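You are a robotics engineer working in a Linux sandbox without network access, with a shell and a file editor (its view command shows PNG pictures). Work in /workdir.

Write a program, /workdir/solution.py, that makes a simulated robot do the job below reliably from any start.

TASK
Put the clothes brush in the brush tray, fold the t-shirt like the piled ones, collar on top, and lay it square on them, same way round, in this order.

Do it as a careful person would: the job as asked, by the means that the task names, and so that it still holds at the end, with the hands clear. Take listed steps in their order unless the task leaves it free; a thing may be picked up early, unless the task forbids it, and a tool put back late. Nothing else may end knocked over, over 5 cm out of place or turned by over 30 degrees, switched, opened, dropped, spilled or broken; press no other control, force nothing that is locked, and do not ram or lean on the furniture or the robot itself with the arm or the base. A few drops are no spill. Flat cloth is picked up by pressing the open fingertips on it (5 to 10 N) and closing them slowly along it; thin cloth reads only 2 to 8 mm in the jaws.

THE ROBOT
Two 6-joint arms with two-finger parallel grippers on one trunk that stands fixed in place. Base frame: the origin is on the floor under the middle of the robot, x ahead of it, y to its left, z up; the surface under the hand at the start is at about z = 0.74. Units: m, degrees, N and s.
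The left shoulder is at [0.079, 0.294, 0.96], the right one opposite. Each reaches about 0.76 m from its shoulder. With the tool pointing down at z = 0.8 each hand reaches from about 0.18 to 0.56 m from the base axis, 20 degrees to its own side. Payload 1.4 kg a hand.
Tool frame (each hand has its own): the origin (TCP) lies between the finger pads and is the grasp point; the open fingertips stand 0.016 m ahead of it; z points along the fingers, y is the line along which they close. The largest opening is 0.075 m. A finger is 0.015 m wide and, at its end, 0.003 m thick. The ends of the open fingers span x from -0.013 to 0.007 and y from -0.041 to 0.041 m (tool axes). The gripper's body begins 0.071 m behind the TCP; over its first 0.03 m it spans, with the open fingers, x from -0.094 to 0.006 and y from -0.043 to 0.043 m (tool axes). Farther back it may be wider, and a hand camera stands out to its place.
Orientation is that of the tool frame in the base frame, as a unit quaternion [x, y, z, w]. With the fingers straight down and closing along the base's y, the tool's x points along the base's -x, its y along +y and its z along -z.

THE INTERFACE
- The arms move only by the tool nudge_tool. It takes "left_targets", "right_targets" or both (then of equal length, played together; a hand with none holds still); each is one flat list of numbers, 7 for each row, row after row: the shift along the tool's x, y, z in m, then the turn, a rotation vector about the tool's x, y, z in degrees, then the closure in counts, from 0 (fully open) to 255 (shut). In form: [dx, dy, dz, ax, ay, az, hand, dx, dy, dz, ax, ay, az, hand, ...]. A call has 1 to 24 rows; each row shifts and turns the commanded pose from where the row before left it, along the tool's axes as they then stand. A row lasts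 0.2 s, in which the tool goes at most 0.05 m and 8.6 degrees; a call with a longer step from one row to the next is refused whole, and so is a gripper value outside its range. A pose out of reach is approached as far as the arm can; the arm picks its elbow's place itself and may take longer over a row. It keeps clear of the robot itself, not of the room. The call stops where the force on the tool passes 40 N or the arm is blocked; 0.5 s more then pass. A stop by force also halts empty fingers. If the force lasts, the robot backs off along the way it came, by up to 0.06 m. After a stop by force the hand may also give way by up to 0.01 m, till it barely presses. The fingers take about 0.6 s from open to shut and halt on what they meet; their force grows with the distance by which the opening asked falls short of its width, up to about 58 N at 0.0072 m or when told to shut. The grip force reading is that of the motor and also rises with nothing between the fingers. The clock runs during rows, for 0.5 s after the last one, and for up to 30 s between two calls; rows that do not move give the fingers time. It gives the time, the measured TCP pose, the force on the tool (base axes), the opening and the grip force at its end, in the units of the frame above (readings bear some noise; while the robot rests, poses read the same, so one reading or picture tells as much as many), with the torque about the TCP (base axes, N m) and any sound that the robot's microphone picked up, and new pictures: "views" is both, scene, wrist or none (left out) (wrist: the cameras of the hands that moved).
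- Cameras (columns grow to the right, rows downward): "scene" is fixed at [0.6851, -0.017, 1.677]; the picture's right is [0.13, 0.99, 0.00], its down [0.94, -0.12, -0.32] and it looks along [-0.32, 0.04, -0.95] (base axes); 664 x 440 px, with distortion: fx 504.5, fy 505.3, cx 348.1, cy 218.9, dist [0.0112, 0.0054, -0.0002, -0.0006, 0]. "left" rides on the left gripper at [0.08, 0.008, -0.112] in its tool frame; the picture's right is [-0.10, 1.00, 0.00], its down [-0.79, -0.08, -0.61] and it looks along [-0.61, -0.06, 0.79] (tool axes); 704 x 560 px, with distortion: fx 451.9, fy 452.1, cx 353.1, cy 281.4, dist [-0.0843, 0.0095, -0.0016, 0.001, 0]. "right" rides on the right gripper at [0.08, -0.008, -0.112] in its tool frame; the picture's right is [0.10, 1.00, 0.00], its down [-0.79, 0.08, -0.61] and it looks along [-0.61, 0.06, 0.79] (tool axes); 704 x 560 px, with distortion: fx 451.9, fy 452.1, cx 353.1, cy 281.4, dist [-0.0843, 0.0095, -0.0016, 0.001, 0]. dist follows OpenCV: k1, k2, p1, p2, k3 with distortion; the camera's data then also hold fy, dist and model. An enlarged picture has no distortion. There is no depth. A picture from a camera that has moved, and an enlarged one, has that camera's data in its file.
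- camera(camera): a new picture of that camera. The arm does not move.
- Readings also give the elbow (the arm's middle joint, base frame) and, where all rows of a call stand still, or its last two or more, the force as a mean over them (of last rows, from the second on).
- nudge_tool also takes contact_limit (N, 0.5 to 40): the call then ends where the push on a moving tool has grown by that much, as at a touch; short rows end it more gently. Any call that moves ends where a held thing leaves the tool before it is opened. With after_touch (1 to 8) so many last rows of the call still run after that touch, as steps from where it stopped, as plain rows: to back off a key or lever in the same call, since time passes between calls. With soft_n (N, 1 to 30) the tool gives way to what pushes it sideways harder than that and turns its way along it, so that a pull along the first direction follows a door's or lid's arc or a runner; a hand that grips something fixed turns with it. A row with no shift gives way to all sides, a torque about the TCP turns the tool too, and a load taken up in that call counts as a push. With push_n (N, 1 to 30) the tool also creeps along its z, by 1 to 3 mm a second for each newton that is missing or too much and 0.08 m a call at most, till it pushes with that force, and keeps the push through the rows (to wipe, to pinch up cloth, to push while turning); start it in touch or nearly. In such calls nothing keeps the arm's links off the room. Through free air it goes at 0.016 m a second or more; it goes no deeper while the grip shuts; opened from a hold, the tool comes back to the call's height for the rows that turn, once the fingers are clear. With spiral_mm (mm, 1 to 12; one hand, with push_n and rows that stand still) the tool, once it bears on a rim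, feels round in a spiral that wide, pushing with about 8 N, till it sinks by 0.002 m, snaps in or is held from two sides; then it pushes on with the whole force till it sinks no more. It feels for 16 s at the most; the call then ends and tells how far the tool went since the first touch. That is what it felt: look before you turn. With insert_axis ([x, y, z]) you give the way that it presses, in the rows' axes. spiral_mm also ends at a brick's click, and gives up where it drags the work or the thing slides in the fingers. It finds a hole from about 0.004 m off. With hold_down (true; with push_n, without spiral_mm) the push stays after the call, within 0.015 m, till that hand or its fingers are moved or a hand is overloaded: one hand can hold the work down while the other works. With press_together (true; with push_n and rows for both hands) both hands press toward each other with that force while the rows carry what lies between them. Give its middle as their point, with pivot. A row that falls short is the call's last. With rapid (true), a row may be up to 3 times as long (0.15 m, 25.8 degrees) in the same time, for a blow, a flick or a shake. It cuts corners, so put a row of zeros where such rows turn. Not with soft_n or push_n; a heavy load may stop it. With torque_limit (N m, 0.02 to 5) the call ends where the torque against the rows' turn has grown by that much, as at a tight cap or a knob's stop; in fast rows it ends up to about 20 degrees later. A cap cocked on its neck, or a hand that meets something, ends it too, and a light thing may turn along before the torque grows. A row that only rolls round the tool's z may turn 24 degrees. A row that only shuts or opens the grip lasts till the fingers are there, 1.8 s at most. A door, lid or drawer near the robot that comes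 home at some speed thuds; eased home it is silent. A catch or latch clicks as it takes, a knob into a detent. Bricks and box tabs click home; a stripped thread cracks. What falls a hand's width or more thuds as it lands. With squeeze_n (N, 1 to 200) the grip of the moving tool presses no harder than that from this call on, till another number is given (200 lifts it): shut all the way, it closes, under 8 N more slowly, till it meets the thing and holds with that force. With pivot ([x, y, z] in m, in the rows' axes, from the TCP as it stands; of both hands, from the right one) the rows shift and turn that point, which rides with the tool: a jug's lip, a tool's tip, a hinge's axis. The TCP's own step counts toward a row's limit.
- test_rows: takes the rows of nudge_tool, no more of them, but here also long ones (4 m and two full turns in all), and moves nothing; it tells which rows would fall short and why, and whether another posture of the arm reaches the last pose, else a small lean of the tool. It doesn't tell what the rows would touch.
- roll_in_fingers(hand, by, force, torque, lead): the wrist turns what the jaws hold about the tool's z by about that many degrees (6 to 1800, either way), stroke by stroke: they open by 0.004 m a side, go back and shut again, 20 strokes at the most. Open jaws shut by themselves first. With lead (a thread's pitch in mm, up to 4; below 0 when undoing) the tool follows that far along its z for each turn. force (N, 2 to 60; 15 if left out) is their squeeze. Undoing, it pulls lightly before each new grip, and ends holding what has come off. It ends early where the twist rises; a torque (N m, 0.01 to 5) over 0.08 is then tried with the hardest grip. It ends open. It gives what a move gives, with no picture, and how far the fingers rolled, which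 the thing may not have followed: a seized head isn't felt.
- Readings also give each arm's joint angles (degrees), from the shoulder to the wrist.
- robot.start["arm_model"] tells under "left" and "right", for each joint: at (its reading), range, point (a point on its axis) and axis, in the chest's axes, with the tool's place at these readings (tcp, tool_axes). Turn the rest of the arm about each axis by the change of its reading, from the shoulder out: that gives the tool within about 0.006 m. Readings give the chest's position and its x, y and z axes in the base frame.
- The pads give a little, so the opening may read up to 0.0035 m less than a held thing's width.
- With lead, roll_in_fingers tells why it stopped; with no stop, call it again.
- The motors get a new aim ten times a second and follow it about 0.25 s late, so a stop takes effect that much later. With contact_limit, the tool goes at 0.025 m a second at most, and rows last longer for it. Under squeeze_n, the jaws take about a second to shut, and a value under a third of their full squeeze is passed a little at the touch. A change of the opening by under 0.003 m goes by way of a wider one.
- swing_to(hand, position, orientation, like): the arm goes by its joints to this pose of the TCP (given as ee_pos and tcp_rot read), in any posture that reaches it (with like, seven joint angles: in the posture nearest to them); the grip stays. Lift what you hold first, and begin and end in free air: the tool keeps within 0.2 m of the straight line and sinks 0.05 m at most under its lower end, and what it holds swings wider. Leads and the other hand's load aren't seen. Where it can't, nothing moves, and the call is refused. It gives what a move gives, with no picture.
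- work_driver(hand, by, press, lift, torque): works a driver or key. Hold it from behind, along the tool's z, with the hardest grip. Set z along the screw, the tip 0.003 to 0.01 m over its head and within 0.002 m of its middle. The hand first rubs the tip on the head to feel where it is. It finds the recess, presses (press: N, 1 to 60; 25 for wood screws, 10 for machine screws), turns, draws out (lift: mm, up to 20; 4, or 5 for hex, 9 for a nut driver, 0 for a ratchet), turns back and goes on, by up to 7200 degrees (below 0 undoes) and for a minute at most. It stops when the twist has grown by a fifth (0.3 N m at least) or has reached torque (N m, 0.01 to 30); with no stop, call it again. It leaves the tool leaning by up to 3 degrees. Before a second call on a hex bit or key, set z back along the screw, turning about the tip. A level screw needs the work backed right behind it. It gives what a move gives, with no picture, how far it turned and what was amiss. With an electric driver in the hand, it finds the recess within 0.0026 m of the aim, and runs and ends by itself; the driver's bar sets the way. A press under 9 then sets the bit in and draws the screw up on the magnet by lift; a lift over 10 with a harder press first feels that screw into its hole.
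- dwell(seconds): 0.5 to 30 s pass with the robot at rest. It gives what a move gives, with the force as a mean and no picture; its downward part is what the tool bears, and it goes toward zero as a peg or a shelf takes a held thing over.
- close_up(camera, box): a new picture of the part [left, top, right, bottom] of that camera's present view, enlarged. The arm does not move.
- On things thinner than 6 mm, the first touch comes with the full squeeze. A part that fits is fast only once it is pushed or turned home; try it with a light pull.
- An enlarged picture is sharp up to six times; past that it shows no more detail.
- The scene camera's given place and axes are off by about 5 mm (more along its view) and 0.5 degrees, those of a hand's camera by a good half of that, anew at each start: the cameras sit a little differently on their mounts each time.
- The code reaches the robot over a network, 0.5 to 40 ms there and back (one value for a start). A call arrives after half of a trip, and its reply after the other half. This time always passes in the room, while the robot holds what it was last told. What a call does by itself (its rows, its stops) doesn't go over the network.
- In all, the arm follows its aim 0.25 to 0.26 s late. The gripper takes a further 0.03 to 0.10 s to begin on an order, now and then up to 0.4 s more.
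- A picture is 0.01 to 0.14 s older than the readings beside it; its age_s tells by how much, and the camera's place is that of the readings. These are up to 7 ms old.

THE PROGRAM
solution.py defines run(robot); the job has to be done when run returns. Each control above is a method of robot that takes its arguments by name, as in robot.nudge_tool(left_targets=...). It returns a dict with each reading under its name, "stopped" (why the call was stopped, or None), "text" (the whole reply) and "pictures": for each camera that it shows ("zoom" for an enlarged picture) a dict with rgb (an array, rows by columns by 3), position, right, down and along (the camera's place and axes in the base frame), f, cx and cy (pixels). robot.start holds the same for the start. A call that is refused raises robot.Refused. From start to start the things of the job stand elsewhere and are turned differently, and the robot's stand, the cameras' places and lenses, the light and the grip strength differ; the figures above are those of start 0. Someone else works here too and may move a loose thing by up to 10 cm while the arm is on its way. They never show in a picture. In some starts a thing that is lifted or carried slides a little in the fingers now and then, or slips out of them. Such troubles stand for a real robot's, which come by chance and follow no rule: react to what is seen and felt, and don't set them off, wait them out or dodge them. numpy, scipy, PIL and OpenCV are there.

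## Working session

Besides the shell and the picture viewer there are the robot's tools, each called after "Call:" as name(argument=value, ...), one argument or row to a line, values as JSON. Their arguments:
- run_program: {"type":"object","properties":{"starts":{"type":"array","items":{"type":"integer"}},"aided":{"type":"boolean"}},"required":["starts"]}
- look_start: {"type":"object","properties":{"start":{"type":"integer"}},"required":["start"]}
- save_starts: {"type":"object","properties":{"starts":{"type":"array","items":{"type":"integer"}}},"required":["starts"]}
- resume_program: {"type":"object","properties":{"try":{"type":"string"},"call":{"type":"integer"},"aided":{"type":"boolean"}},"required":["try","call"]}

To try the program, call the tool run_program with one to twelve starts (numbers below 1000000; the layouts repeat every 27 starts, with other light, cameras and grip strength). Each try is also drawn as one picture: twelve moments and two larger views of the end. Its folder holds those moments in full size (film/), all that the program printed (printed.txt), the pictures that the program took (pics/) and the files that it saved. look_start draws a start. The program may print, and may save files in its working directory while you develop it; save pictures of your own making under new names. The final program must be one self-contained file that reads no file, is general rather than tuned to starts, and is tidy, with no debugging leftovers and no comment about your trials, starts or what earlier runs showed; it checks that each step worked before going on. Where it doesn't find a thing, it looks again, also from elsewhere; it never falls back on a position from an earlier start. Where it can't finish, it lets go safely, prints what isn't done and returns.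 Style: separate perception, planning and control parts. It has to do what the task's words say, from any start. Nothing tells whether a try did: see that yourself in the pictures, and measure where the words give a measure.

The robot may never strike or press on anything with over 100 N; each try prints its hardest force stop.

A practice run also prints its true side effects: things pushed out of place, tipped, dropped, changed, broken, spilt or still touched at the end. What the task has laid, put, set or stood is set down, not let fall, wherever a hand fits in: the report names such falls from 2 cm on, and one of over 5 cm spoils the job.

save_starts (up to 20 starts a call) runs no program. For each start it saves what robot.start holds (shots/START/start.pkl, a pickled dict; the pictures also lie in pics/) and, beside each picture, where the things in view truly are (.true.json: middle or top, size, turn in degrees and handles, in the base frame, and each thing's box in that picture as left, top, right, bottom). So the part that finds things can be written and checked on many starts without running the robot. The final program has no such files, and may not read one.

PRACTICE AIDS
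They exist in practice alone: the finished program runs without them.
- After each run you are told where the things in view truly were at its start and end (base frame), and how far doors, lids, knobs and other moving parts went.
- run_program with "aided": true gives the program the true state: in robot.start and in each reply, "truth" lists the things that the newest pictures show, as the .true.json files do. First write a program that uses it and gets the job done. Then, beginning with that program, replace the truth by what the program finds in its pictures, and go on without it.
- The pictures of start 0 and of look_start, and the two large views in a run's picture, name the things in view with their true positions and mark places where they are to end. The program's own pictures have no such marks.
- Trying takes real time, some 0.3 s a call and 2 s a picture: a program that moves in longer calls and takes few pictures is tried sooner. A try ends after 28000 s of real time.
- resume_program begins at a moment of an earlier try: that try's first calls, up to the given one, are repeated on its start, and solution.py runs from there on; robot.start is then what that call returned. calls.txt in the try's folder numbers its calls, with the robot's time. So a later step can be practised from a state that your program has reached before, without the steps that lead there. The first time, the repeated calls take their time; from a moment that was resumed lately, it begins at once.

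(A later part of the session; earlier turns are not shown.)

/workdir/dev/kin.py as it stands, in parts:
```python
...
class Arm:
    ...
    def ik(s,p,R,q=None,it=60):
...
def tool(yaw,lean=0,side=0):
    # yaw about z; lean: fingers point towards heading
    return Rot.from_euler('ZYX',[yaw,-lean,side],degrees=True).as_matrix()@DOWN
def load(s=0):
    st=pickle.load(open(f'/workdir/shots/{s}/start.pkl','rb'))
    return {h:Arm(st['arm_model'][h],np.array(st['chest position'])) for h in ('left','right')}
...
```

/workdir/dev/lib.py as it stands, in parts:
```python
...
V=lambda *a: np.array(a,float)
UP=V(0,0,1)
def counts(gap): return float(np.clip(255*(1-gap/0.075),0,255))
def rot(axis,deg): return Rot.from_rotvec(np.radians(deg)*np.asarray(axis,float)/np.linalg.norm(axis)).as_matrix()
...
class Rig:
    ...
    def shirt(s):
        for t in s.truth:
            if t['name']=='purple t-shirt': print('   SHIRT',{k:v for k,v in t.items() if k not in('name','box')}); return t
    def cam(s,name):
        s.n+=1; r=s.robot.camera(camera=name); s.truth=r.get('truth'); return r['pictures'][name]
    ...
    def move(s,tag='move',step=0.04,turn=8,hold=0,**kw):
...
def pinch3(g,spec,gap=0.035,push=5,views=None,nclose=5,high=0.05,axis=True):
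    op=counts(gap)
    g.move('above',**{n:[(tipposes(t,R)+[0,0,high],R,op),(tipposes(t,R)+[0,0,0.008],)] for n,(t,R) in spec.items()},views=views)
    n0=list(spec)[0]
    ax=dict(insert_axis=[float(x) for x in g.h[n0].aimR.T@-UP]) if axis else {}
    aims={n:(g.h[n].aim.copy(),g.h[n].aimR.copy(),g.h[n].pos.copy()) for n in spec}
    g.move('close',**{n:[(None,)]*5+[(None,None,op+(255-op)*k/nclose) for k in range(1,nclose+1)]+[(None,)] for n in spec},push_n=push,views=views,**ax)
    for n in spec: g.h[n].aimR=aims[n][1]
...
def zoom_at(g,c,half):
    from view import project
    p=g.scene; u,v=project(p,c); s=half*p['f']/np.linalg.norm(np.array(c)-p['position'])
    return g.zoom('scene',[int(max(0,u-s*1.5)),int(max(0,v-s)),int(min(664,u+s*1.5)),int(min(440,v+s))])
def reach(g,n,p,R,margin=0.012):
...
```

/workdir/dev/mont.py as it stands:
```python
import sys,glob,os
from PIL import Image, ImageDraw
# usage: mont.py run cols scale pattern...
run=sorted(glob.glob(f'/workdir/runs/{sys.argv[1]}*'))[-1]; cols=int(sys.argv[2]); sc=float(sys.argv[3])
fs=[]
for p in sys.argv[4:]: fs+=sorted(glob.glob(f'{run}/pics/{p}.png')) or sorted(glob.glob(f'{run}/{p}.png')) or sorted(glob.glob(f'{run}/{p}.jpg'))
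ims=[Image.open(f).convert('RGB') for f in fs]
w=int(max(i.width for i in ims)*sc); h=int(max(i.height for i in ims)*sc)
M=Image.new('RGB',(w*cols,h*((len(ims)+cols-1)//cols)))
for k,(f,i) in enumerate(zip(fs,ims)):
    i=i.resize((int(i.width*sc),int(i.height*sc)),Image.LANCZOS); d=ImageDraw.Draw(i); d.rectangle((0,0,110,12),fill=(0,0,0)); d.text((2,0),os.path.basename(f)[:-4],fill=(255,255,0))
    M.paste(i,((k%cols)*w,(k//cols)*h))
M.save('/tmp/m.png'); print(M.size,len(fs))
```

```bash
cd /workdir/dev; cat >> lib.py <<'EOF'
def sidetool(head,phi,roll): return tool(head,phi)@rot([0,0,1],roll)
def lowtip(R,gap):
    s=-np.sign(R[2,1]); return 0.016*R[:,2]+s*(gap/2+0.003)*R[:,1]
def scoop(g,spec,gap=0.05,depth=0.04,sink=0.006,views=None,back=0.02):
    # spec: name -> (edge point, R)
    op=counts(gap); d={}
    for n,(e,R) in spec.items():
        v=R[:,1]*np.sign(R[2,1]); v[2]=0; d[n]=v/np.linalg.norm(v)
    P={n:V(e[0],e[1],0.74)-back*d[n]-lowtip(R,gap) for n,(e,R) in spec.items()}
    g.move('above',**{n:[(P[n]+[0,0,0.07],R,op),(P[n]+[0,0,0.015],)] for n,(e,R) in spec.items()},squeeze_n=200)
    g.move('down',**{n:[(g.h[n].aim+(P[n]-g.h[n].pos)*[0.5,0.5,1]-[0,0,sink],)] for n in spec},step=0.01,views=views)
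    g.move('slide',**{n:[(g.h[n].aim+(back+depth)*d[n],)] for n in spec},step=0.012,views=views)
    g.move('close',**{n:[(g.h[n].aim+(lowtip(R,gap)-lowtip(R,gap*(1-k/4)))*0.85,None,op+(255-op)*k/4) for k in range(1,5)] for n,(e,R) in spec.items()},hold=1,views=views)
EOF
cat > /tmp/t.py <<'EOF'
import sys; sys.path.insert(0,'/workdir/dev')
from lib import *
A=load(0); q=None
for p,s in (((0.40,0.14,0.76),55),((0.40,0.1,0.9),30),((0.36,-0.1,1.06),0),((0.334,-0.32,1.06),0),((0.334,-0.25,0.97),-20),((0.334,-0.12,0.82),-40),((0.334,-0.12,0.82),-55),((0.384,-0.10,0.82),-50),((0.33,-0.22,0.82),-55)):
    q,e=A['right'].ik(V(*p),sidetool(90,s,90),q,it=100); print(p,s,np.degrees(q).round(),'%.3f'%e)
EOF
python3 /tmp/t.py
cd ..; cat > solution.py <<'EOF'
import sys; sys.path.insert(0,'/workdir/dev')
from lib import *
def run(robot):
    g=Rig(robot,(counts(0.025),counts(0.025)))
    L,Rr=g.h['left'],g.h['right']; g.scene=g.cam('scene'); g.shirt()
    S=lambda a: sidetool(90,a,90)
    g.move(left=[(V(0.3,0.45,0.95),tool(-60,25),0)],right=[(V(0.39,0.08,0.9),S(55))])
    scoop(g,dict(right=(V(0.405,0.122,0.74),S(55))),gap=0.05,depth=0.04,views='wrist'); g.shirt()
    p=Rr.aim.copy()
    g.move('lift',right=[(p+[0,0.02,0.08],S(40)),(p+[0,0.04,0.2],S(20))],step=0.03); g.cam('left'); g.shirt()
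    g.move('lift',right=[(V(0.38,0.05,1.06),S(0)),(V(0.34,-0.31,1.06),S(0))],step=0.04,views='both'); g.shirt()
    g.move('lay',right=[(V(0.34,-0.31,1.01),S(-5)),(V(0.34,-0.24,0.97),S(-20)),(V(0.34,-0.17,0.90),S(-35)),(V(0.34,-0.13,0.835),S(-45))],step=0.025,views='both'); g.shirt()
    g.move('open',right=[(None,None,counts(0.025)),(Rr.aim+[0,0.05,0.02],),(Rr.aim+[0,0.07,0.1],S(0))],step=0.02)
    g.move('up',right=[(V(0.36,0.05,0.95),tool(-0,0))]); g.cam('scene'); g.shirt()
    zoom_at(g,V(0.34,-0.22,0.8),0.16); g.cam('left')
EOF
```

```text
(0.4, 0.14, 0.76) 55 [38. 63. 84. -8. 50. 54.] 0.000
(0.4, 0.1, 0.9) 30 [40. 49. 58. 52. 67. 44.] 0.000
(0.36, -0.1, 1.06) 0 [30. 45. 14. 88. 90. 30.] 0.182
(0.334, -0.32, 1.06) 0 [-4. 14. 70. 88. 90. -4.] 0.055
(0.334, -0.25, 0.97) -20 [ 19.  16.  91.  80. 109.  20.] 0.000
(0.334, -0.12, 0.82) -40 [ 42.  54.  74.  82. 119.  50.] 0.000
(0.334, -0.12, 0.82) -55 [ 45.  69.  53.  88. 126.  60.] 0.098
(0.384, -0.1, 0.82) -50 [ 42.  85.  13.  88. 125.  54.] 0.154
(0.33, -0.22, 0.82) -55 [ 35. 118.   2.  88. 132.  53.] 0.267
```

Call:
resume_program(
  try="015_start0",
  call=53,
  aided=true,
)

```text
start 0: the program ran to its end; ended at 112 s after 15 calls; force stops 1, the hardest at 40 N; side effects: clothes brush was let fall 3 cm into its place; picture: runs/016_start0/film.png
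truly, at the start (base frame, m): clothes brush middle [0.47, 0.14, 0.761], turned -25.0 degrees; brush tray top [0.613, -0.196, 0.744], turned -108.0 degrees; purple t-shirt middle [0.469, 0.24, 0.742], its own corners (two of the hem, then the upper outer ends) [[0.209, 0.058, 0.742], [0.209, 0.422, 0.743], [0.596, 0.515, 0.743], [0.596, -0.035, 0.743]], the middle of its top edge [0.693, 0.24, 0.742], 100% lying open; folded purple t-shirt middle [0.334, -0.216, 0.792], turned -90.0 degrees; folded purple t-shirt middle [0.334, -0.214, 0.771], turned -89.0 degrees; folded purple t-shirt middle [0.337, -0.222, 0.75], turned -91.0 degrees; brush tray middle [0.613, -0.196, 0.752], turned -108.0 degrees
truly, at the end (base frame, m): clothes brush middle [0.611, -0.191, 0.761], turned -85.0 degrees; brush tray top [0.614, -0.196, 0.744], turned -108.0 degrees; purple t-shirt middle [0.39, 0.221, 0.754], its own corners (two of the hem, then the upper outer ends) [[0.509, 0.213, 0.786], [0.465, 0.295, 0.771], [0.415, 0.167, 0.749], [0.401, 0.269, 0.756]], the middle of its top edge [0.504, 0.219, 0.742], 25% lying open; folded purple t-shirt middle [0.334, -0.216, 0.792], turned -90.0 degrees; folded purple t-shirt middle [0.334, -0.214, 0.771], turned -89.0 degrees; folded purple t-shirt middle [0.337, -0.222, 0.75], turned -91.0 degrees; brush tray middle [0.614, -0.196, 0.752], turned -108.0 degrees
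, 'own_corners': [[0.509, 0.213, 0.786], [0.465, 0.295, 0.771], [0.415, 0.167, 0.749], [0.401, 0.269, 0.756]], 'lies_open': 0.25, 'neck': [0.504, 0.219, 0.742]}
[9] lift t=109.6 real=19 stop=None
      right [0.4   0.121 0.927] err [  59.  431. -134.] ang 24.7 F [-1.2 -2.3 -1.3] gap 0.0 gf 44.6
      TEXT ["right hand out of reach, approached as far as the arm can: row 1 (row 1: the arm can't take that pose from this posture; short by 0.023 m and 3.0 degrees)", 'stops so far: 1, the hardest at 40 N']
   SHIRT {'centre': [0.39, 0.221, 0.754], 'corners': [[0.473, 0.333, 0.767], [0.291, 0.315, 0.754], [0.309, 0.115, 0.747], [0.503, 0.133, 0.744]], 'top_z': 0.797, 'own_corners': [[0.509, 0.213, 0.786], [0.465, 0.295, 0.771], [0.415, 0.167, 0.749], [0.401, 0.269, 0.756]], 'lies_open': 0.25, 'neck': [0.504, 0.219, 0.742]}
[10] lay t=110.3 real=22 stop=None
      right [0.399 0.121 0.923] err [ 58. 251.  88.] ang 68.9 F [-0.2 -1.5  2. ] gap 0.0 gf 44.4
      TEXT ["right hand out of reach, approached as far as the arm can: row 1 (row 1: the arm can't take that pose from this posture; short by 0.017 m and 2.0 degrees)", 'stops so far: 1, the hardest at 40 N']
   SHIRT {'centre': [0.39, 0.221, 0.754], 'corners': [[0.473, 0.333, 0.767], [0.291, 0.315, 0.754], [0.309, 0.115, 0.747], [0.503, 0.133, 0.744]], 'top_z': 0.797, 'own_corners': [[0.509, 0.213, 0.786], [0.465, 0.295, 0.771], [0.415, 0.167, 0.749], [0.401, 0.269, 0.756]], 'lies_open': 0.25, 'neck': [0.504, 0.219, 0.742]}
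[11] open t=111.7 real=23 stop=None
      right [0.399 0.122 0.926] err [ 59. 181.  -9.] ang 24.2 F [-2.5 -2.6  0.9] gap 0.025 gf 0.2
      TEXT ["right hand out of reach, approached as far as the arm can: row 2 (row 2: the arm can't take that pose from this posture; short by 0.015 m and 0.0 degrees)", 'stops so far: 1, the hardest at 40 N']
[12] up t=112.4 real=24 stop=None
      right [0.398 0.122 0.926] err [ 37.  71. -24.] ang 24.0 F [-2.7 -1.3  0.5] gap 0.025 gf 0.2
      TEXT ["right hand out of reach, approached as far as the arm can: row 1 (row 1: the arm can't take that pose from this posture; short by 0.039 m and 0.0 degrees)", 'stops so far: 1, the hardest at 40 N']
   SHIRT {'centre': [0.39, 0.221, 0.754], 'corners': [[0.473, 0.333, 0.767], [0.291, 0.315, 0.754], [0.309, 0.115, 0.747], [0.503, 0.133, 0.744]], 'top_z': 0.797, 'own_corners': [[0.509, 0.213, 0.786], [0.465, 0.295, 0.771], [0.415, 0.167, 0.749], [0.401, 0.269, 0.756]], 'lies_open': 0.25, 'neck': [0.504, 0.219, 0.742]}
```

```bash
cd /workdir; python3 dev/mont.py 016 4 0.5 '*'; head -c 1800 runs/016*/printed.txt
```

```text
(1408, 1120) 13
   SHIRT {'centre': [0.39, 0.221, 0.754], 'corners': [[0.473, 0.333, 0.767], [0.291, 0.315, 0.754], [0.309, 0.115, 0.747], [0.503, 0.133, 0.744]], 'top_z': 0.797, 'own_corners': [[0.509, 0.213, 0.786], [0.465, 0.295, 0.771], [0.415, 0.167, 0.749], [0.401, 0.269, 0.756]], 'lies_open': 0.25, 'neck': [0.504, 0.219, 0.742]}
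[2] move t=102.0 real=3 stop=None
      left [0.296 0.452 0.951] err [-4.  1.  0.] ang 2.9 F [1.6 2.1 0.7] gap 0.0747 gf 0.1
      right [0.388 0.071 0.891] err [ -3. -10. -10.] ang 3.3 F [ 0.1 -0.2  1.5] gap 0.0251 gf 0.1
[3] above t=103.3 real=5 stop=None
      right [0.401 0.099 0.783] err [-5. -6. -4.] ang 2.2 F [0.1 0.5 1.1] gap 0.0499 gf 0.0
[4] down t=104.2 real=8 stop=None
      right [0.402 0.101 0.772] err [-5. -7.  2.] ang 2.5 F [-3.9 -9.8 11.6] gap 0.0497 gf 0.0
[5] slide t=105.2 real=10 stop=stopped in row 3 (right hand): the force on the tool passed its limit at 40 N (the readings are from after the stop); the commanded pose is now the measured one
      right [0.405 0.106 0.774] err [ -2. -62.   4.] ang 2.4 F [1.4 2.3 1.3] gap 0.0498 gf 0.0
      TEXT ['stops so far: 1, the hardest at 40 N', 'stopped in row 3 (right hand): the force on the tool passed its limit at 40 N (the readings are from after the stop); the commanded pose is now the measured one']
[6] close t=106.7 real=13 stop=None
      right [0.404 0.093 0.755] err [-2. -2. -2.] ang 1.0 F [0.6 1.1 1.4] gap 0.0 gf 44.4
      TEXT ['stops so far: 1, the hardest at 40 N']
   SHIRT {'centre': [0.39, 0.221, 0.754], 'corners': [[0.473, 0.333, 0.767], [0.291, 0.315, 0.754], [0.309, 0.115, 0.747], [0.503, 0.133, 0.744]], 'top_z': 0.797, 'own_corners': [[0.509, 0.213, 0.786], [0.465, 0.295, 0.771], [0.415, 0.167, 0.749], [0.401, 0.269, 0.756]], 'lies_open': 0.25, 'neck': [0.504, 0.219, 0.74
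```

View /tmp/m.png

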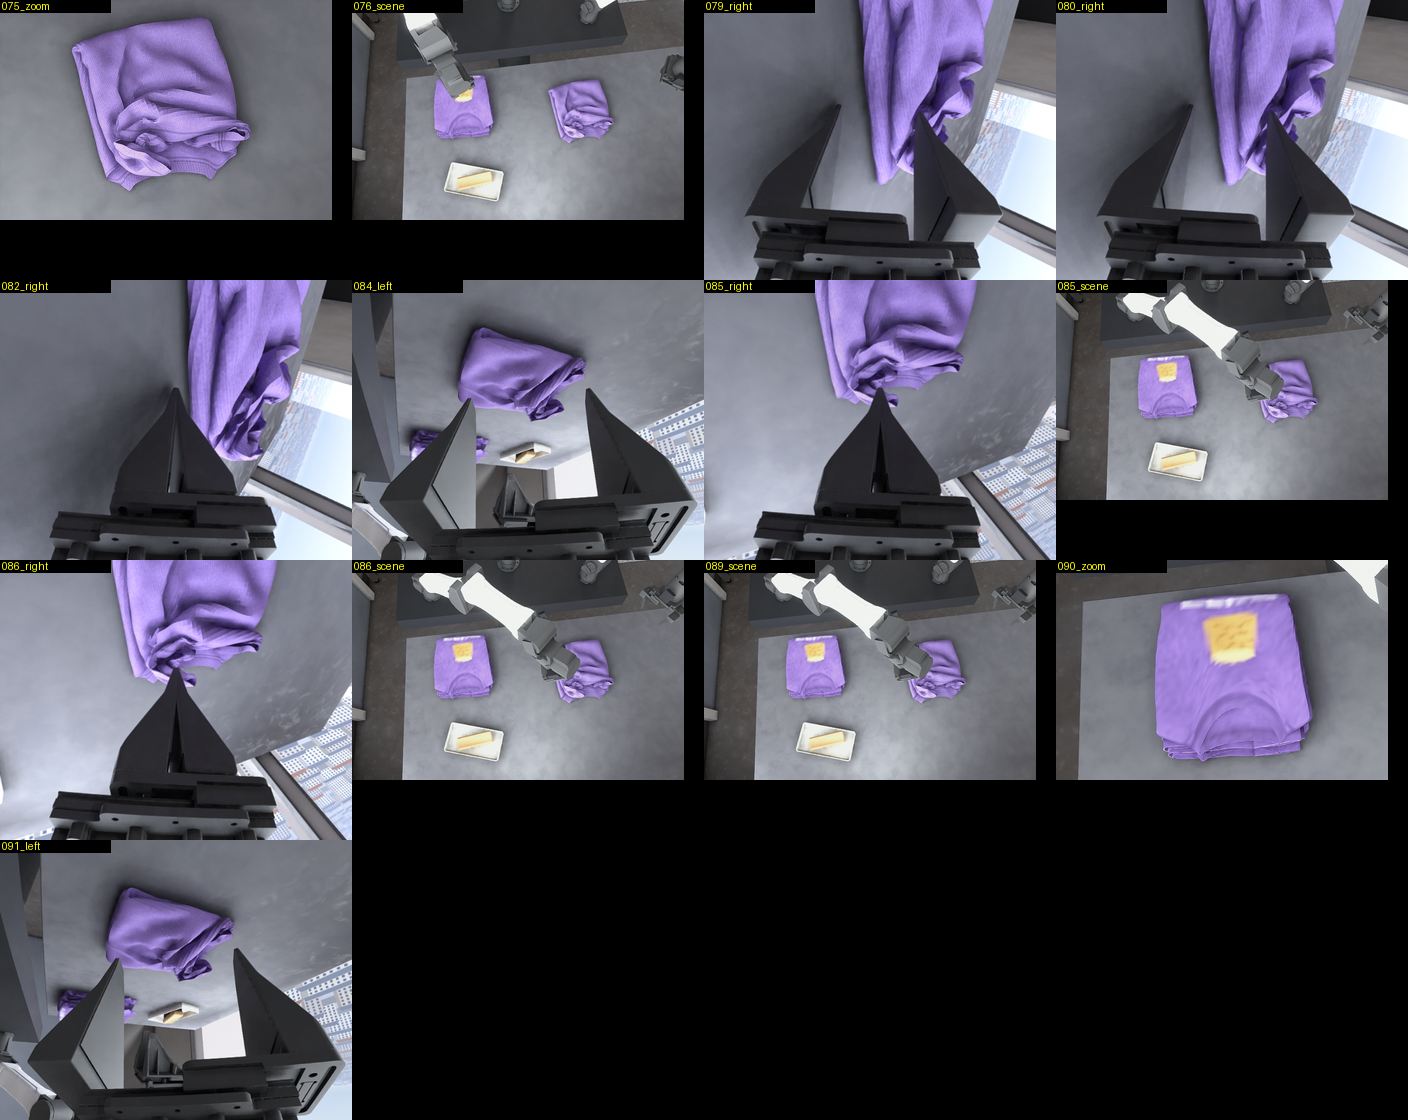

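```bash
cd /workdir; cat > /tmp/t.py <<'EOF'
import sys; sys.path.insert(0,'/workdir/dev')
from lib import *
class G: arm=load(0)
g=G(); q=None
for p,R in (((0.32,0.215,0.76),tool(92,22)),((0.36,0.19,0.9),tool(92,22)),((0.38,0.15,1.03),tool(92,22)),((0.38,0.0,1.08),tool(30,22)),((0.42,-0.1,1.08),tool(-30,22)),((0.46,-0.216,1.08),tool(-90,22)),((0.42,-0.216,1.0),tool(-90,22)),((0.33,-0.216,0.92),tool(-90,22)),((0.24,-0.216,0.84),tool(-90,22)),((0.46,-0.33,1.08),tool(-90,22)),((0.24,-0.33,0.84),tool(-90,22))):
    R2=reach(g,'right',V(*p),R); q,e=g.arm['right'].ik(V(*p),R2,q,it=100); print(p,np.degrees(Rot.from_matrix(R2@R.T).magnitude()).round(),np.degrees(q).round(),'%.3f'%e)
EOF
python3 /tmp/t.py
```

```text
(0.32, 0.215, 0.76) 4.0 [ 62.  71.  44.  42.  79. -28.] 0.000
(0.36, 0.19, 0.9) 10.0 [ 57.  57.  41.  54.  77. -33.] 0.000
(0.38, 0.15, 1.03) 20.0 [ 53.  42.  42.  59.  76. -37.] 0.000
(0.38, 0.0, 1.08) 4.0 [44. 32. 41. 82. 95. 13.] 0.000
(0.42, -0.1, 1.08) 8.0 [ 32.  25.  51.  85. 110.  60.] 0.000
(0.46, -0.216, 1.08) 22.0 [ 15.  17.  64.  83. 112. 106.] 0.000
(0.42, -0.216, 1.0) 6.0 [ 16.  20.  76.  85. 111. 108.] 0.000
(0.33, -0.216, 0.92) 0.0 [ 21.   8. 109.  71. 110. 113.] 0.000
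UNREACHABLE right [ 0.24  -0.216  0.84 ]
(0.24, -0.216, 0.84) 0.0 [ 30.  -1. 139.  54. 109. 118.] 0.022
(0.46, -0.33, 1.08) 16.0 [ -1.  18.  61.  84. 113.  89.] 0.000
(0.24, -0.33, 0.84) 0.0 [ -3. -12. 148.  43. 112.  87.] 0.000
```

```bash
cd /workdir; cat > solution.py <<'EOF'
import sys; sys.path.insert(0,'/workdir/dev')
from lib import *
def run(robot):
    g=Rig(robot,(counts(0.025),counts(0.025)))
    L,Rr=g.h['left'],g.h['right']; g.scene=g.cam('scene'); g.shirt()
    W=lambda p,a,l: (V(*p),reach(g,'right',V(*p),tool(a,l)))
    R0=W((0.315,0.215,0.76),95,22)[1]
    g.move(left=[(V(0.3,0.5,0.9),tool(-60,35),0)],right=[(V(0.33,0.18,0.88),R0,counts(0.04))],squeeze_n=200)
    pinch3(g,dict(right=(V(0.312,0.215,0.742),R0)),views='wrist',gap=0.04,push=7,axis=False); g.shirt()
    g.move('lift',right=[W((0.36,0.19,0.88),92,22),W((0.40,0.15,1.01),92,22)],step=0.035); g.cam('left'); g.shirt()
    g.move('twist',right=[W((0.38,0.0,1.07),30,22),W((0.42,-0.1,1.08),-30,22),W((0.46,-0.216,1.08),-85,22)],step=0.04,turn=8.5); g.cam('left'); g.cam('scene'); g.shirt()
    g.move('lay',right=[W((0.45,-0.216,1.03),-85,22),W((0.39,-0.216,0.98),-85,22),W((0.31,-0.216,0.91),-82,22)],step=0.025); g.cam('left'); g.shirt()
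    g.move('lay',right=[W((0.245,-0.216,0.845),-80,22)],step=0.025,views='wrist'); g.shirt()
    g.move('open',right=[(None,None,counts(0.025)),(Rr.aim+[0.01,0.02,0.08],)],step=0.02)
    g.move('up',right=[(V(0.36,0.08,0.93),tool(0,10))]); g.cam('scene'); g.shirt()
    zoom_at(g,V(0.34,-0.22,0.8),0.16); g.cam('left')
EOF
```

```text
(no output)
```

Call:
resume_program(
  try="015_start0",
  call=53,
  aided=true,
)

```text
start 0: the program ran to its end; ended at 124 s after 17 calls; force stops 0; side effects: clothes brush was let fall 3 cm into its place; picture: runs/017_start0/film.png
truly, at the start (base frame, m): clothes brush middle [0.47, 0.14, 0.761], turned -25.0 degrees; brush tray top [0.613, -0.196, 0.744], turned -108.0 degrees; purple t-shirt middle [0.469, 0.24, 0.742], its own corners (two of the hem, then the upper outer ends) [[0.209, 0.058, 0.742], [0.209, 0.422, 0.743], [0.596, 0.515, 0.743], [0.596, -0.035, 0.743]], the middle of its top edge [0.693, 0.24, 0.742], 100% lying open; folded purple t-shirt middle [0.334, -0.216, 0.792], turned -90.0 degrees; folded purple t-shirt middle [0.334, -0.214, 0.771], turned -89.0 degrees; folded purple t-shirt middle [0.337, -0.222, 0.75], turned -91.0 degrees; brush tray middle [0.613, -0.196, 0.752], turned -108.0 degrees
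truly, at the end (base frame, m): clothes brush middle [0.611, -0.191, 0.761], turned -85.0 degrees; brush tray top [0.614, -0.196, 0.744], turned -108.0 degrees; purple t-shirt middle [0.332, -0.247, 0.824], its own corners (two of the hem, then the upper outer ends) [[0.423, -0.161, 0.812], [0.417, -0.288, 0.804], [0.338, -0.197, 0.826], [0.35, -0.288, 0.824]], the middle of its top edge [0.446, -0.231, 0.804], 24% lying open; folded purple t-shirt middle [0.334, -0.216, 0.792], turned -90.0 degrees; folded purple t-shirt middle [0.334, -0.214, 0.771], turned -89.0 degrees; folded purple t-shirt middle [0.337, -0.222, 0.75], turned -91.0 degrees; brush tray middle [0.614, -0.196, 0.752], turned -108.0 degrees
es_open': 0.24, 'neck': [0.502, 0.217, 0.742]}
[5] lift t=110.2 real=108 stop=None
      right [0.397 0.147 0.998] err [ -3.  -3. -13.] ang 1.6 F [ 0.   1.3 -2.1] gap 0.0045 gf 37.8
   SHIRT {'centre': [0.397, 0.168, 0.888], 'corners': [[0.413, 0.271, 0.793], [0.312, 0.192, 0.956], [0.356, 0.089, 0.958], [0.489, 0.117, 0.787]], 'top_z': 1.001, 'own_corners': [[0.447, 0.126, 0.743], [0.414, 0.246, 0.757], [0.407, 0.131, 0.876], [0.392, 0.205, 0.874]], 'lies_open': 0.11, 'neck': [0.426, 0.168, 0.778]}
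[7] twist t=115.4 real=170 stop=None
      right [ 0.453 -0.216  1.074] err [-8.  0. -6.] ang 2.4 F [-1.  -0.4 -3.2] gap 0.0031 gf 57.6
   SHIRT {'centre': [0.465, -0.228, 0.961], 'corners': [[0.504, -0.153, 0.933], [0.401, -0.195, 0.844], [0.41, -0.287, 0.809], [0.517, -0.306, 1.019]], 'top_z': 1.08, 'own_corners': [[0.446, -0.174, 0.814], [0.419, -0.287, 0.806], [0.467, -0.181, 0.958], [0.464, -0.263, 0.947]], 'lies_open': 0.1, 'neck': [0.48, -0.217, 0.85]}
[10] lay t=118.4 real=217 stop=None
      right [ 0.299 -0.224  0.907] err [-11.  -8.  -4.] ang 2.2 F [ 2.1  0.7 -0.2] gap 0.0031 gf 57.8
   SHIRT {'centre': [0.372, -0.247, 0.842], 'corners': [[0.481, -0.179, 0.795], [0.305, -0.159, 0.88], [0.35, -0.329, 0.852], [0.46, -0.307, 0.804]], 'top_z': 0.915, 'own_corners': [[0.438, -0.164, 0.805], [0.417, -0.288, 0.804], [0.358, -0.204, 0.831], [0.387, -0.291, 0.833]], 'lies_open': 0.17, 'neck': [0.456, -0.229, 0.775]}
[12] lay t=119.7 real=250 stop=None
      right [ 0.237 -0.221  0.843] err [-8. -5. -3.] ang 1.9 F [ 3.2  1.2 -0.7] gap 0.0031 gf 57.7
   SHIRT {'centre': [0.333, -0.244, 0.826], 'corners': [[0.453, -0.165, 0.817], [0.246, -0.157, 0.82], [0.278, -0.319, 0.854], [0.443, -0.306, 0.816]], 'top_z': 0.887, 'own_corners': [[0.42, -0.162, 0.814], [0.417, -0.288, 0.804], [0.337, -0.197, 0.826], [0.348, -0.287, 0.823]], 'lies_open': 0.21, 'neck': [0.446, -0.231, 0.804]}
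[13] open t=121.6 real=274 stop=None
      right [ 0.253 -0.197  0.919] err [-3. -2. -6.] ang 0.7 F [ 0.6 -0.9 -1.2] gap 0.0253 gf 0.1
[14] up t=124.3 real=285 stop=None
      right [0.36  0.082 0.927] err [ 0.  2. -3.] ang 2.6 F [-3.3 -4.  -0.7] gap 0.0253 gf 0.0
   SHIRT {'centre': [0.332, -0.247, 0.824], 'corners': [[0.454, -0.164, 0.813], [0.246, -0.157, 0.817], [0.262, -0.343, 0.847], [0.445, -0.308, 0.814]], 'top_z': 0.874, 'own_corners': [[0.423, -0.161, 0.812], [0.417, -0.288, 0.804], [0.338, -0.197, 0.826], [0.35, -0.288, 0.824]], 'lies_open': 0.24, 'neck': [0.446, -0.231, 0.804]}
```

```bash
cd /workdir; python3 dev/mont.py 017 4 0.5 '*'; head -c 1800 runs/017*/printed.txt
```

```text
(1408, 840) 12
   SHIRT {'centre': [0.39, 0.221, 0.754], 'corners': [[0.473, 0.333, 0.767], [0.291, 0.315, 0.754], [0.309, 0.115, 0.747], [0.503, 0.133, 0.744]], 'top_z': 0.797, 'own_corners': [[0.509, 0.213, 0.786], [0.465, 0.295, 0.771], [0.415, 0.167, 0.749], [0.401, 0.269, 0.756]], 'lies_open': 0.25, 'neck': [0.504, 0.219, 0.742]}
[2] move t=102.5 real=4 stop=None
      left [0.296 0.502 0.903] err [-5.  2.  2.] ang 2.4 F [-3.4 -3.7 -0.9] gap 0.0747 gf 0.1
      right [0.331 0.18  0.877] err [ 1.  0. -3.] ang 1.4 F [-4.6 -7.3 -1.4] gap 0.0403 gf 0.0
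[3] above t=104.1 real=14 stop=None
      right [0.313 0.203 0.767] err [ 0. -6.  2.] ang 1.0 F [1.9 1.2 8.8] gap 0.04 gf 0.0
[4] close t=107.8 real=67 stop=None
      right [0.318 0.21  0.766] err [6. 1. 1.] ang 1.2 F [1.8 1.4 9.4] gap 0.0042 gf 38.0
   SHIRT {'centre': [0.39, 0.226, 0.754], 'corners': [[0.494, 0.316, 0.749], [0.293, 0.318, 0.756], [0.3, 0.134, 0.756], [0.496, 0.132, 0.746]], 'top_z': 0.796, 'own_corners': [[0.509, 0.211, 0.783], [0.467, 0.296, 0.771], [0.411, 0.171, 0.749], [0.404, 0.273, 0.756]], 'lies_open': 0.24, 'neck': [0.502, 0.217, 0.742]}
[5] lift t=110.2 real=108 stop=None
      right [0.397 0.147 0.998] err [ -3.  -3. -13.] ang 1.6 F [ 0.   1.3 -2.1] gap 0.0045 gf 37.8
   SHIRT {'centre': [0.397, 0.168, 0.888], 'corners': [[0.413, 0.271, 0.793], [0.312, 0.192, 0.956], [0.356, 0.089, 0.958], [0.489, 0.117, 0.787]], 'top_z': 1.001, 'own_corners': [[0.447, 0.126, 0.743], [0.414, 0.246, 0.757], [0.407, 0.131, 0.876], [0.392, 0.205, 0.874]], 'lies_open': 0.11, 'neck': [0.426, 0.168, 0.778]}
[7] twist t=115.4 real=170 stop=None
      right [ 0.453 -0.216  1.074] err [-8.  0. -6.] ang 2.4 F [-1.  -0.4 -3.2] gap 0.0031 gf 57.6
   SHIRT {'centre': [0.465, -0.228, 0.961], 'corners': [[0.504, -0.153, 0.933], [0.401, -
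```

View /tmp/m.png

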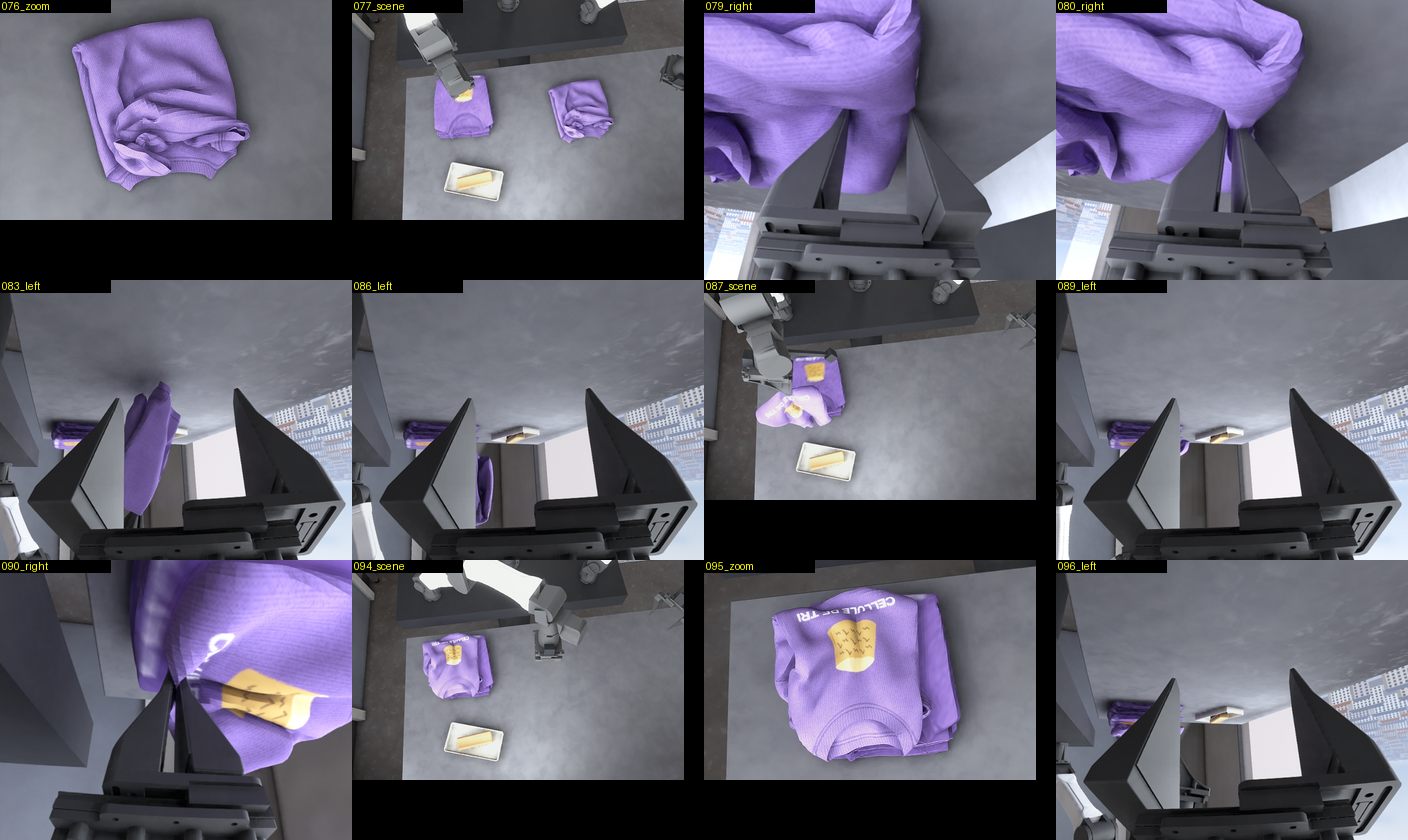

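View /workdir/runs/017_start0/film.png

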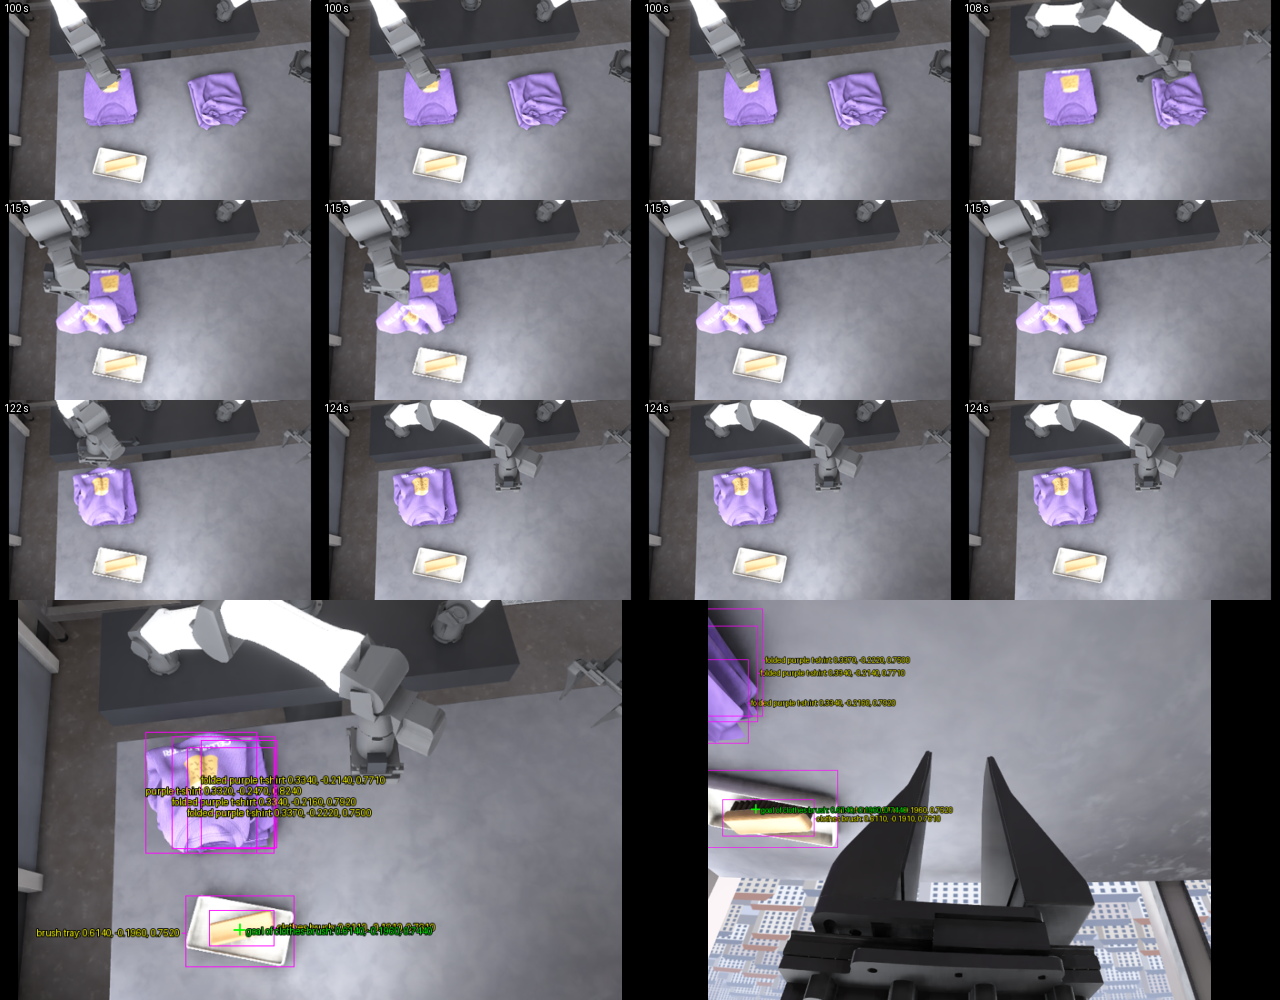

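```bash
cd /workdir/dev; cat >> lib.py <<'EOF'
def ok(a,p,R,q=None):
    q,e=a.ik(p,R,q,it=40)
    m=np.degrees(np.minimum(q-a.rng[:,0],a.rng[:,1]-q))
    return e<1e-3 and (m>[5,5,20,6,5,3]).all()
def reach(g,n,p,R):
    a=g.arm[n]; rad=p-a.pt[0]; rad[2]=0; rad/=np.linalg.norm(rad); ax=np.cross(rad,UP)
    for lam in range(0,80,3):
        R2=rot(ax,lam)@R
        if ok(a,p,R2): return R2
    print('UNREACHABLE',n,p); return R
def edge(g,spec,gap=0.035,out=0.005,push=6,views=None,drift=0.7,nclose=4,high=0.06,top=0.012,wait=3):
    # spec: name -> (edge point (z=support), inward dir, R)
    op=counts(gap); P={}
    for n,(e,d,R) in spec.items():
        s=-np.sign(R[:,1]@d)
        P[n]=e-out*d-(0.016*R[:,2]+s*gap/2*R[:,1])
    g.move('above',**{n:[(P[n]+[0,0,high],R,op),(P[n]+[0,0,top+0.012],)] for n,(e,d,R) in spec.items()},squeeze_n=200)
    g.move('down',**{n:[(g.h[n].aim+(P[n]-g.h[n].pos)*[0.8,0.8,1]+[0,0,0.002],)] for n in spec},step=0.012,views=views)
    aims={n:g.h[n].aimR.copy() for n in spec}
    g.move('close',**{n:[(None,)]*wait+[(g.h[n].aim+d*drift*gap/2*k/nclose,None,op+(255-op)*k/nclose) for k in range(1,nclose+1)]+[(None,)] for n,(e,d,R) in spec.items()},push_n=push,views=views)
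    for n in spec: g.h[n].aimR=aims[n]
EOF
cd ..; cat > solution.py <<'EOF'
import sys; sys.path.insert(0,'/workdir/dev')
from lib import *
def run(robot):
    g=Rig(robot,(counts(0.025),0))
    L,Rr=g.h['left'],g.h['right']; g.scene=g.cam('scene'); g.shirt()
    X=V(1,0,0); T=rot([0,1,0],-10)
    tl=V(0.231,0.322,0.74); tr=V(0.224,0.16,0.74); RL=T@tool(-90,20); RR=T@tool(90,25)
    g.move(left=[(tl+[0.07,0.03,0.14],RL,counts(0.035))],right=[(tr+[0.07,-0.06,0.14],RR,counts(0.035))],squeeze_n=200)
    edge(g,dict(left=(tl,X,RL),right=(tr,X,RR)),views='wrist'); g.shirt()
    pl,pr=L.aim.copy(),Rr.aim.copy()
    def go(pts,**kw):
        g.move('fold',left=[(V(x,pl[1]+0.004,z),reach(g,'left',V(x,pl[1],z),tool(-90,20))) for x,z in pts],right=[(V(x,pr[1]-0.004,z),reach(g,'right',V(x,pr[1],z),tool(90,25))) for x,z in pts],step=0.04,**kw)
    go([(0.255,0.86),(0.255,0.96),(0.255,1.04)],views='both'); t=g.shirt()
    xn=t['neck'][0]; xe=xn-0.015
    go([(0.29,0.96),(0.34,0.895),(xe-0.08,0.85),(xe,0.795)],views='both'); g.shirt()
    g.move('open',left=[(None,None,counts(0.025))],right=[(None,None,counts(0.025))],hold=1)
    g.move('up',left=[(L.aim+[0.01,0.02,0.08],),(V(0.35,0.5,0.95),tool(-60,30))],right=[(Rr.aim+[0.0,-0.02,0.08],),(V(0.3,-0.2,0.95),tool(50,20))]); g.cam('scene'); g.shirt()
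    zoom_at(g,V(0.42,0.24,0.75),0.16); g.cam('left')
EOF
cat > /workdir/dev/last.sh <<'EOF'
#!/bin/bash
# usage: last.sh cols scale pattern...
cd /workdir; r=$(ls runs | tail -1); c=$1; s=$2; shift 2; python3 dev/mont.py $r $c $s "$@"; grep -v SHIRT runs/$r/printed.txt | cut -c1-220 | head -${N:-24}
EOF
chmod +x dev/last.sh
```

```text
(no output)
```

Call:
resume_program(
  try="013_start0",
  call=40,
  aided=true,
)

```text
start 0: the program ran to its end; ended at 94 s after 12 calls; force stops 0; side effects: clothes brush was let fall 3 cm into its place; picture: runs/018_start0/film.png
truly, at the start (base frame, m): clothes brush middle [0.47, 0.14, 0.761], turned -25.0 degrees; brush tray top [0.613, -0.196, 0.744], turned -108.0 degrees; purple t-shirt middle [0.469, 0.24, 0.742], its own corners (two of the hem, then the upper outer ends) [[0.209, 0.058, 0.742], [0.209, 0.422, 0.743], [0.596, 0.515, 0.743], [0.596, -0.035, 0.743]], the middle of its top edge [0.693, 0.24, 0.742], 100% lying open; folded purple t-shirt middle [0.334, -0.216, 0.792], turned -90.0 degrees; folded purple t-shirt middle [0.334, -0.214, 0.771], turned -89.0 degrees; folded purple t-shirt middle [0.337, -0.222, 0.75], turned -91.0 degrees; brush tray middle [0.613, -0.196, 0.752], turned -108.0 degrees
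truly, at the end (base frame, m): clothes brush middle [0.611, -0.191, 0.761], turned -85.0 degrees; brush tray top [0.614, -0.196, 0.744], turned -108.0 degrees; purple t-shirt middle [0.433, 0.249, 0.753], its own corners (two of the hem, then the upper outer ends) [[0.543, 0.211, 0.749], [0.538, 0.308, 0.765], [0.474, 0.207, 0.759], [0.453, 0.304, 0.756]], the middle of its top edge [0.556, 0.256, 0.742], 27% lying open; folded purple t-shirt middle [0.334, -0.216, 0.792], turned -90.0 degrees; folded purple t-shirt middle [0.334, -0.214, 0.771], turned -89.0 degrees; folded purple t-shirt middle [0.337, -0.222, 0.75], turned -91.0 degrees; brush tray middle [0.614, -0.196, 0.752], turned -108.0 degrees
      right [0.231 0.153 0.763] err [-9. -4.  7.] ang 1.4 F [-4.1 -8.5 14.2] gap 0.0353 gf 0.1
[5] close t=83.4 real=33 stop=None
      left [0.255 0.327 0.759] err [-12.  -4.   5.] ang 2.5 F [-3.2  0.9 13.1] gap 0.0032 gf 45.8
      right [0.247 0.16  0.763] err [-5.  3.  7.] ang 1.0 F [-2.  -4.8  6.6] gap 0.0037 gf 58.0
   SHIRT {'centre': [0.473, 0.233, 0.747], 'corners': [[0.685, 0.331, 0.747], [0.248, 0.35, 0.742], [0.246, 0.142, 0.744], [0.693, 0.151, 0.745]], 'top_z': 0.774, 'own_corners': [[0.243, 0.207, 0.748], [0.257, 0.303, 0.75], [0.605, 0.186, 0.763], [0.59, 0.284, 0.761]], 'lies_open': 0.51, 'neck': [0.693, 0.237, 0.742]}
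[6] fold t=85.8 real=60 stop=None
      left [0.263 0.339 1.037] err [ 8.  7. -4.] ang 1.7 F [-0.2 -1.  -2.6] gap 0.0032 gf 45.4
      right [0.259 0.155 1.032] err [ 4. -1. -9.] ang 0.6 F [-1.1 -0.5 -3. ] gap 0.0037 gf 57.9
   SHIRT {'centre': [0.357, 0.251, 0.823], 'corners': [[0.531, 0.344, 0.747], [0.243, 0.339, 1.025], [0.254, 0.144, 1.007], [0.529, 0.164, 0.745]], 'top_z': 1.035, 'own_corners': [[0.251, 0.212, 1.019], [0.267, 0.317, 1.024], [0.444, 0.203, 0.763], [0.434, 0.302, 0.76]], 'lies_open': 0.34, 'neck': [0.534, 0.249, 0.742]}
[7] fold t=88.9 real=140 stop=None
      left [0.525 0.327 0.793] err [ 5. -5. -2.] ang 2.0 F [-6.1 -1.1  0.3] gap 0.0032 gf 45.2
      right [0.517 0.15  0.787] err [-3. -6. -8.] ang 1.8 F [1.6 1.5 1.7] gap 0.0037 gf 58.0
   SHIRT {'centre': [0.433, 0.248, 0.754], 'corners': [[0.547, 0.349, 0.746], [0.331, 0.347, 0.757], [0.329, 0.145, 0.751], [0.556, 0.171, 0.744]], 'top_z': 0.796, 'own_corners': [[0.514, 0.205, 0.788], [0.524, 0.309, 0.785], [0.474, 0.207, 0.759], [0.454, 0.303, 0.756]], 'lies_open': 0.27, 'neck': [0.556, 0.256, 0.742]}
[8] open t=90.5 real=175 stop=None
      left [0.524 0.327 0.794] err [ 5. -5. -1.] ang 2.0 F [-0.5  0.3  0.6] gap 0.0252 gf 0.0
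      right [0.52  0.154 0.789] err [ 1. -2. -7.] ang 0.4 F [-1.3 -0.7  0.4] gap 0.0253 gf 0.0
[9] up t=93.8 real=197 stop=None
      left [0.359 0.508 0.943] err [ 9.  7. -7.] ang 1.4 F [2.3 2.2 0.9] gap 0.0252 gf 0.1
      right [ 0.31  -0.197  0.945] err [10.  3. -5.] ang 1.5 F [2.2 0.7 1.7] gap 0.0253 gf 0.0
   SHIRT {'centre': [0.433, 0.249, 0.753], 'corners': [[0.547, 0.351, 0.746], [0.33, 0.347, 0.756], [0.329, 0.145, 0.75], [0.55, 0.143, 0.761]], 'top_z': 0.785, 'own_corners': [[0.543, 0.211, 0.749], [0.538, 0.308, 0.765], [0.474, 0.207, 0.759], [0.453, 0.304, 0.756]], 'lies_open': 0.27, 'neck': [0.556, 0.256, 0.742]}
```

```bash
cd /workdir; N=14 dev/last.sh 4 0.5 '*'
```

```text
(1408, 1120) 14
[2] move t=78.8 real=5 stop=None
      left [0.293 0.354 0.884] err [-9.  2.  4.] ang 1.6 F [1.  1.6 0.3] gap 0.0349 gf 0.1
      right [0.285 0.097 0.879] err [-9. -4. -1.] ang 0.8 F [-2.3 -4.5 -0.4] gap 0.0353 gf 0.0
[3] above t=80.2 real=6 stop=None
      left [0.223 0.323 0.789] err [-18.  -5.   6.] ang 3.7 F [-0.3  1.8  1. ] gap 0.0349 gf 0.1
      right [0.227 0.149 0.785] err [-7. -5.  3.] ang 1.9 F [ 0.7 -0.8  1.9] gap 0.0353 gf 0.0
[4] down t=81.2 real=14 stop=None
      left [0.239 0.328 0.761] err [-16.  -4.   7.] ang 3.1 F [-2.7 -0.1 13.7] gap 0.035 gf 0.5
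      right [0.231 0.153 0.763] err [-9. -4.  7.] ang 1.4 F [-4.1 -8.5 14.2] gap 0.0353 gf 0.1
[5] close t=83.4 real=33 stop=None
      left [0.255 0.327 0.759] err [-12.  -4.   5.] ang 2.5 F [-3.2  0.9 13.1] gap 0.0032 gf 45.8
      right [0.247 0.16  0.763] err [-5.  3.  7.] ang 1.0 F [-2.  -4.8  6.6] gap 0.0037 gf 58.0
[6] fold t=85.8 real=60 stop=None
      left [0.263 0.339 1.037] err [ 8.  7. -4.] ang 1.7 F [-0.2 -1.  -2.6] gap 0.0032 gf 45.4
```

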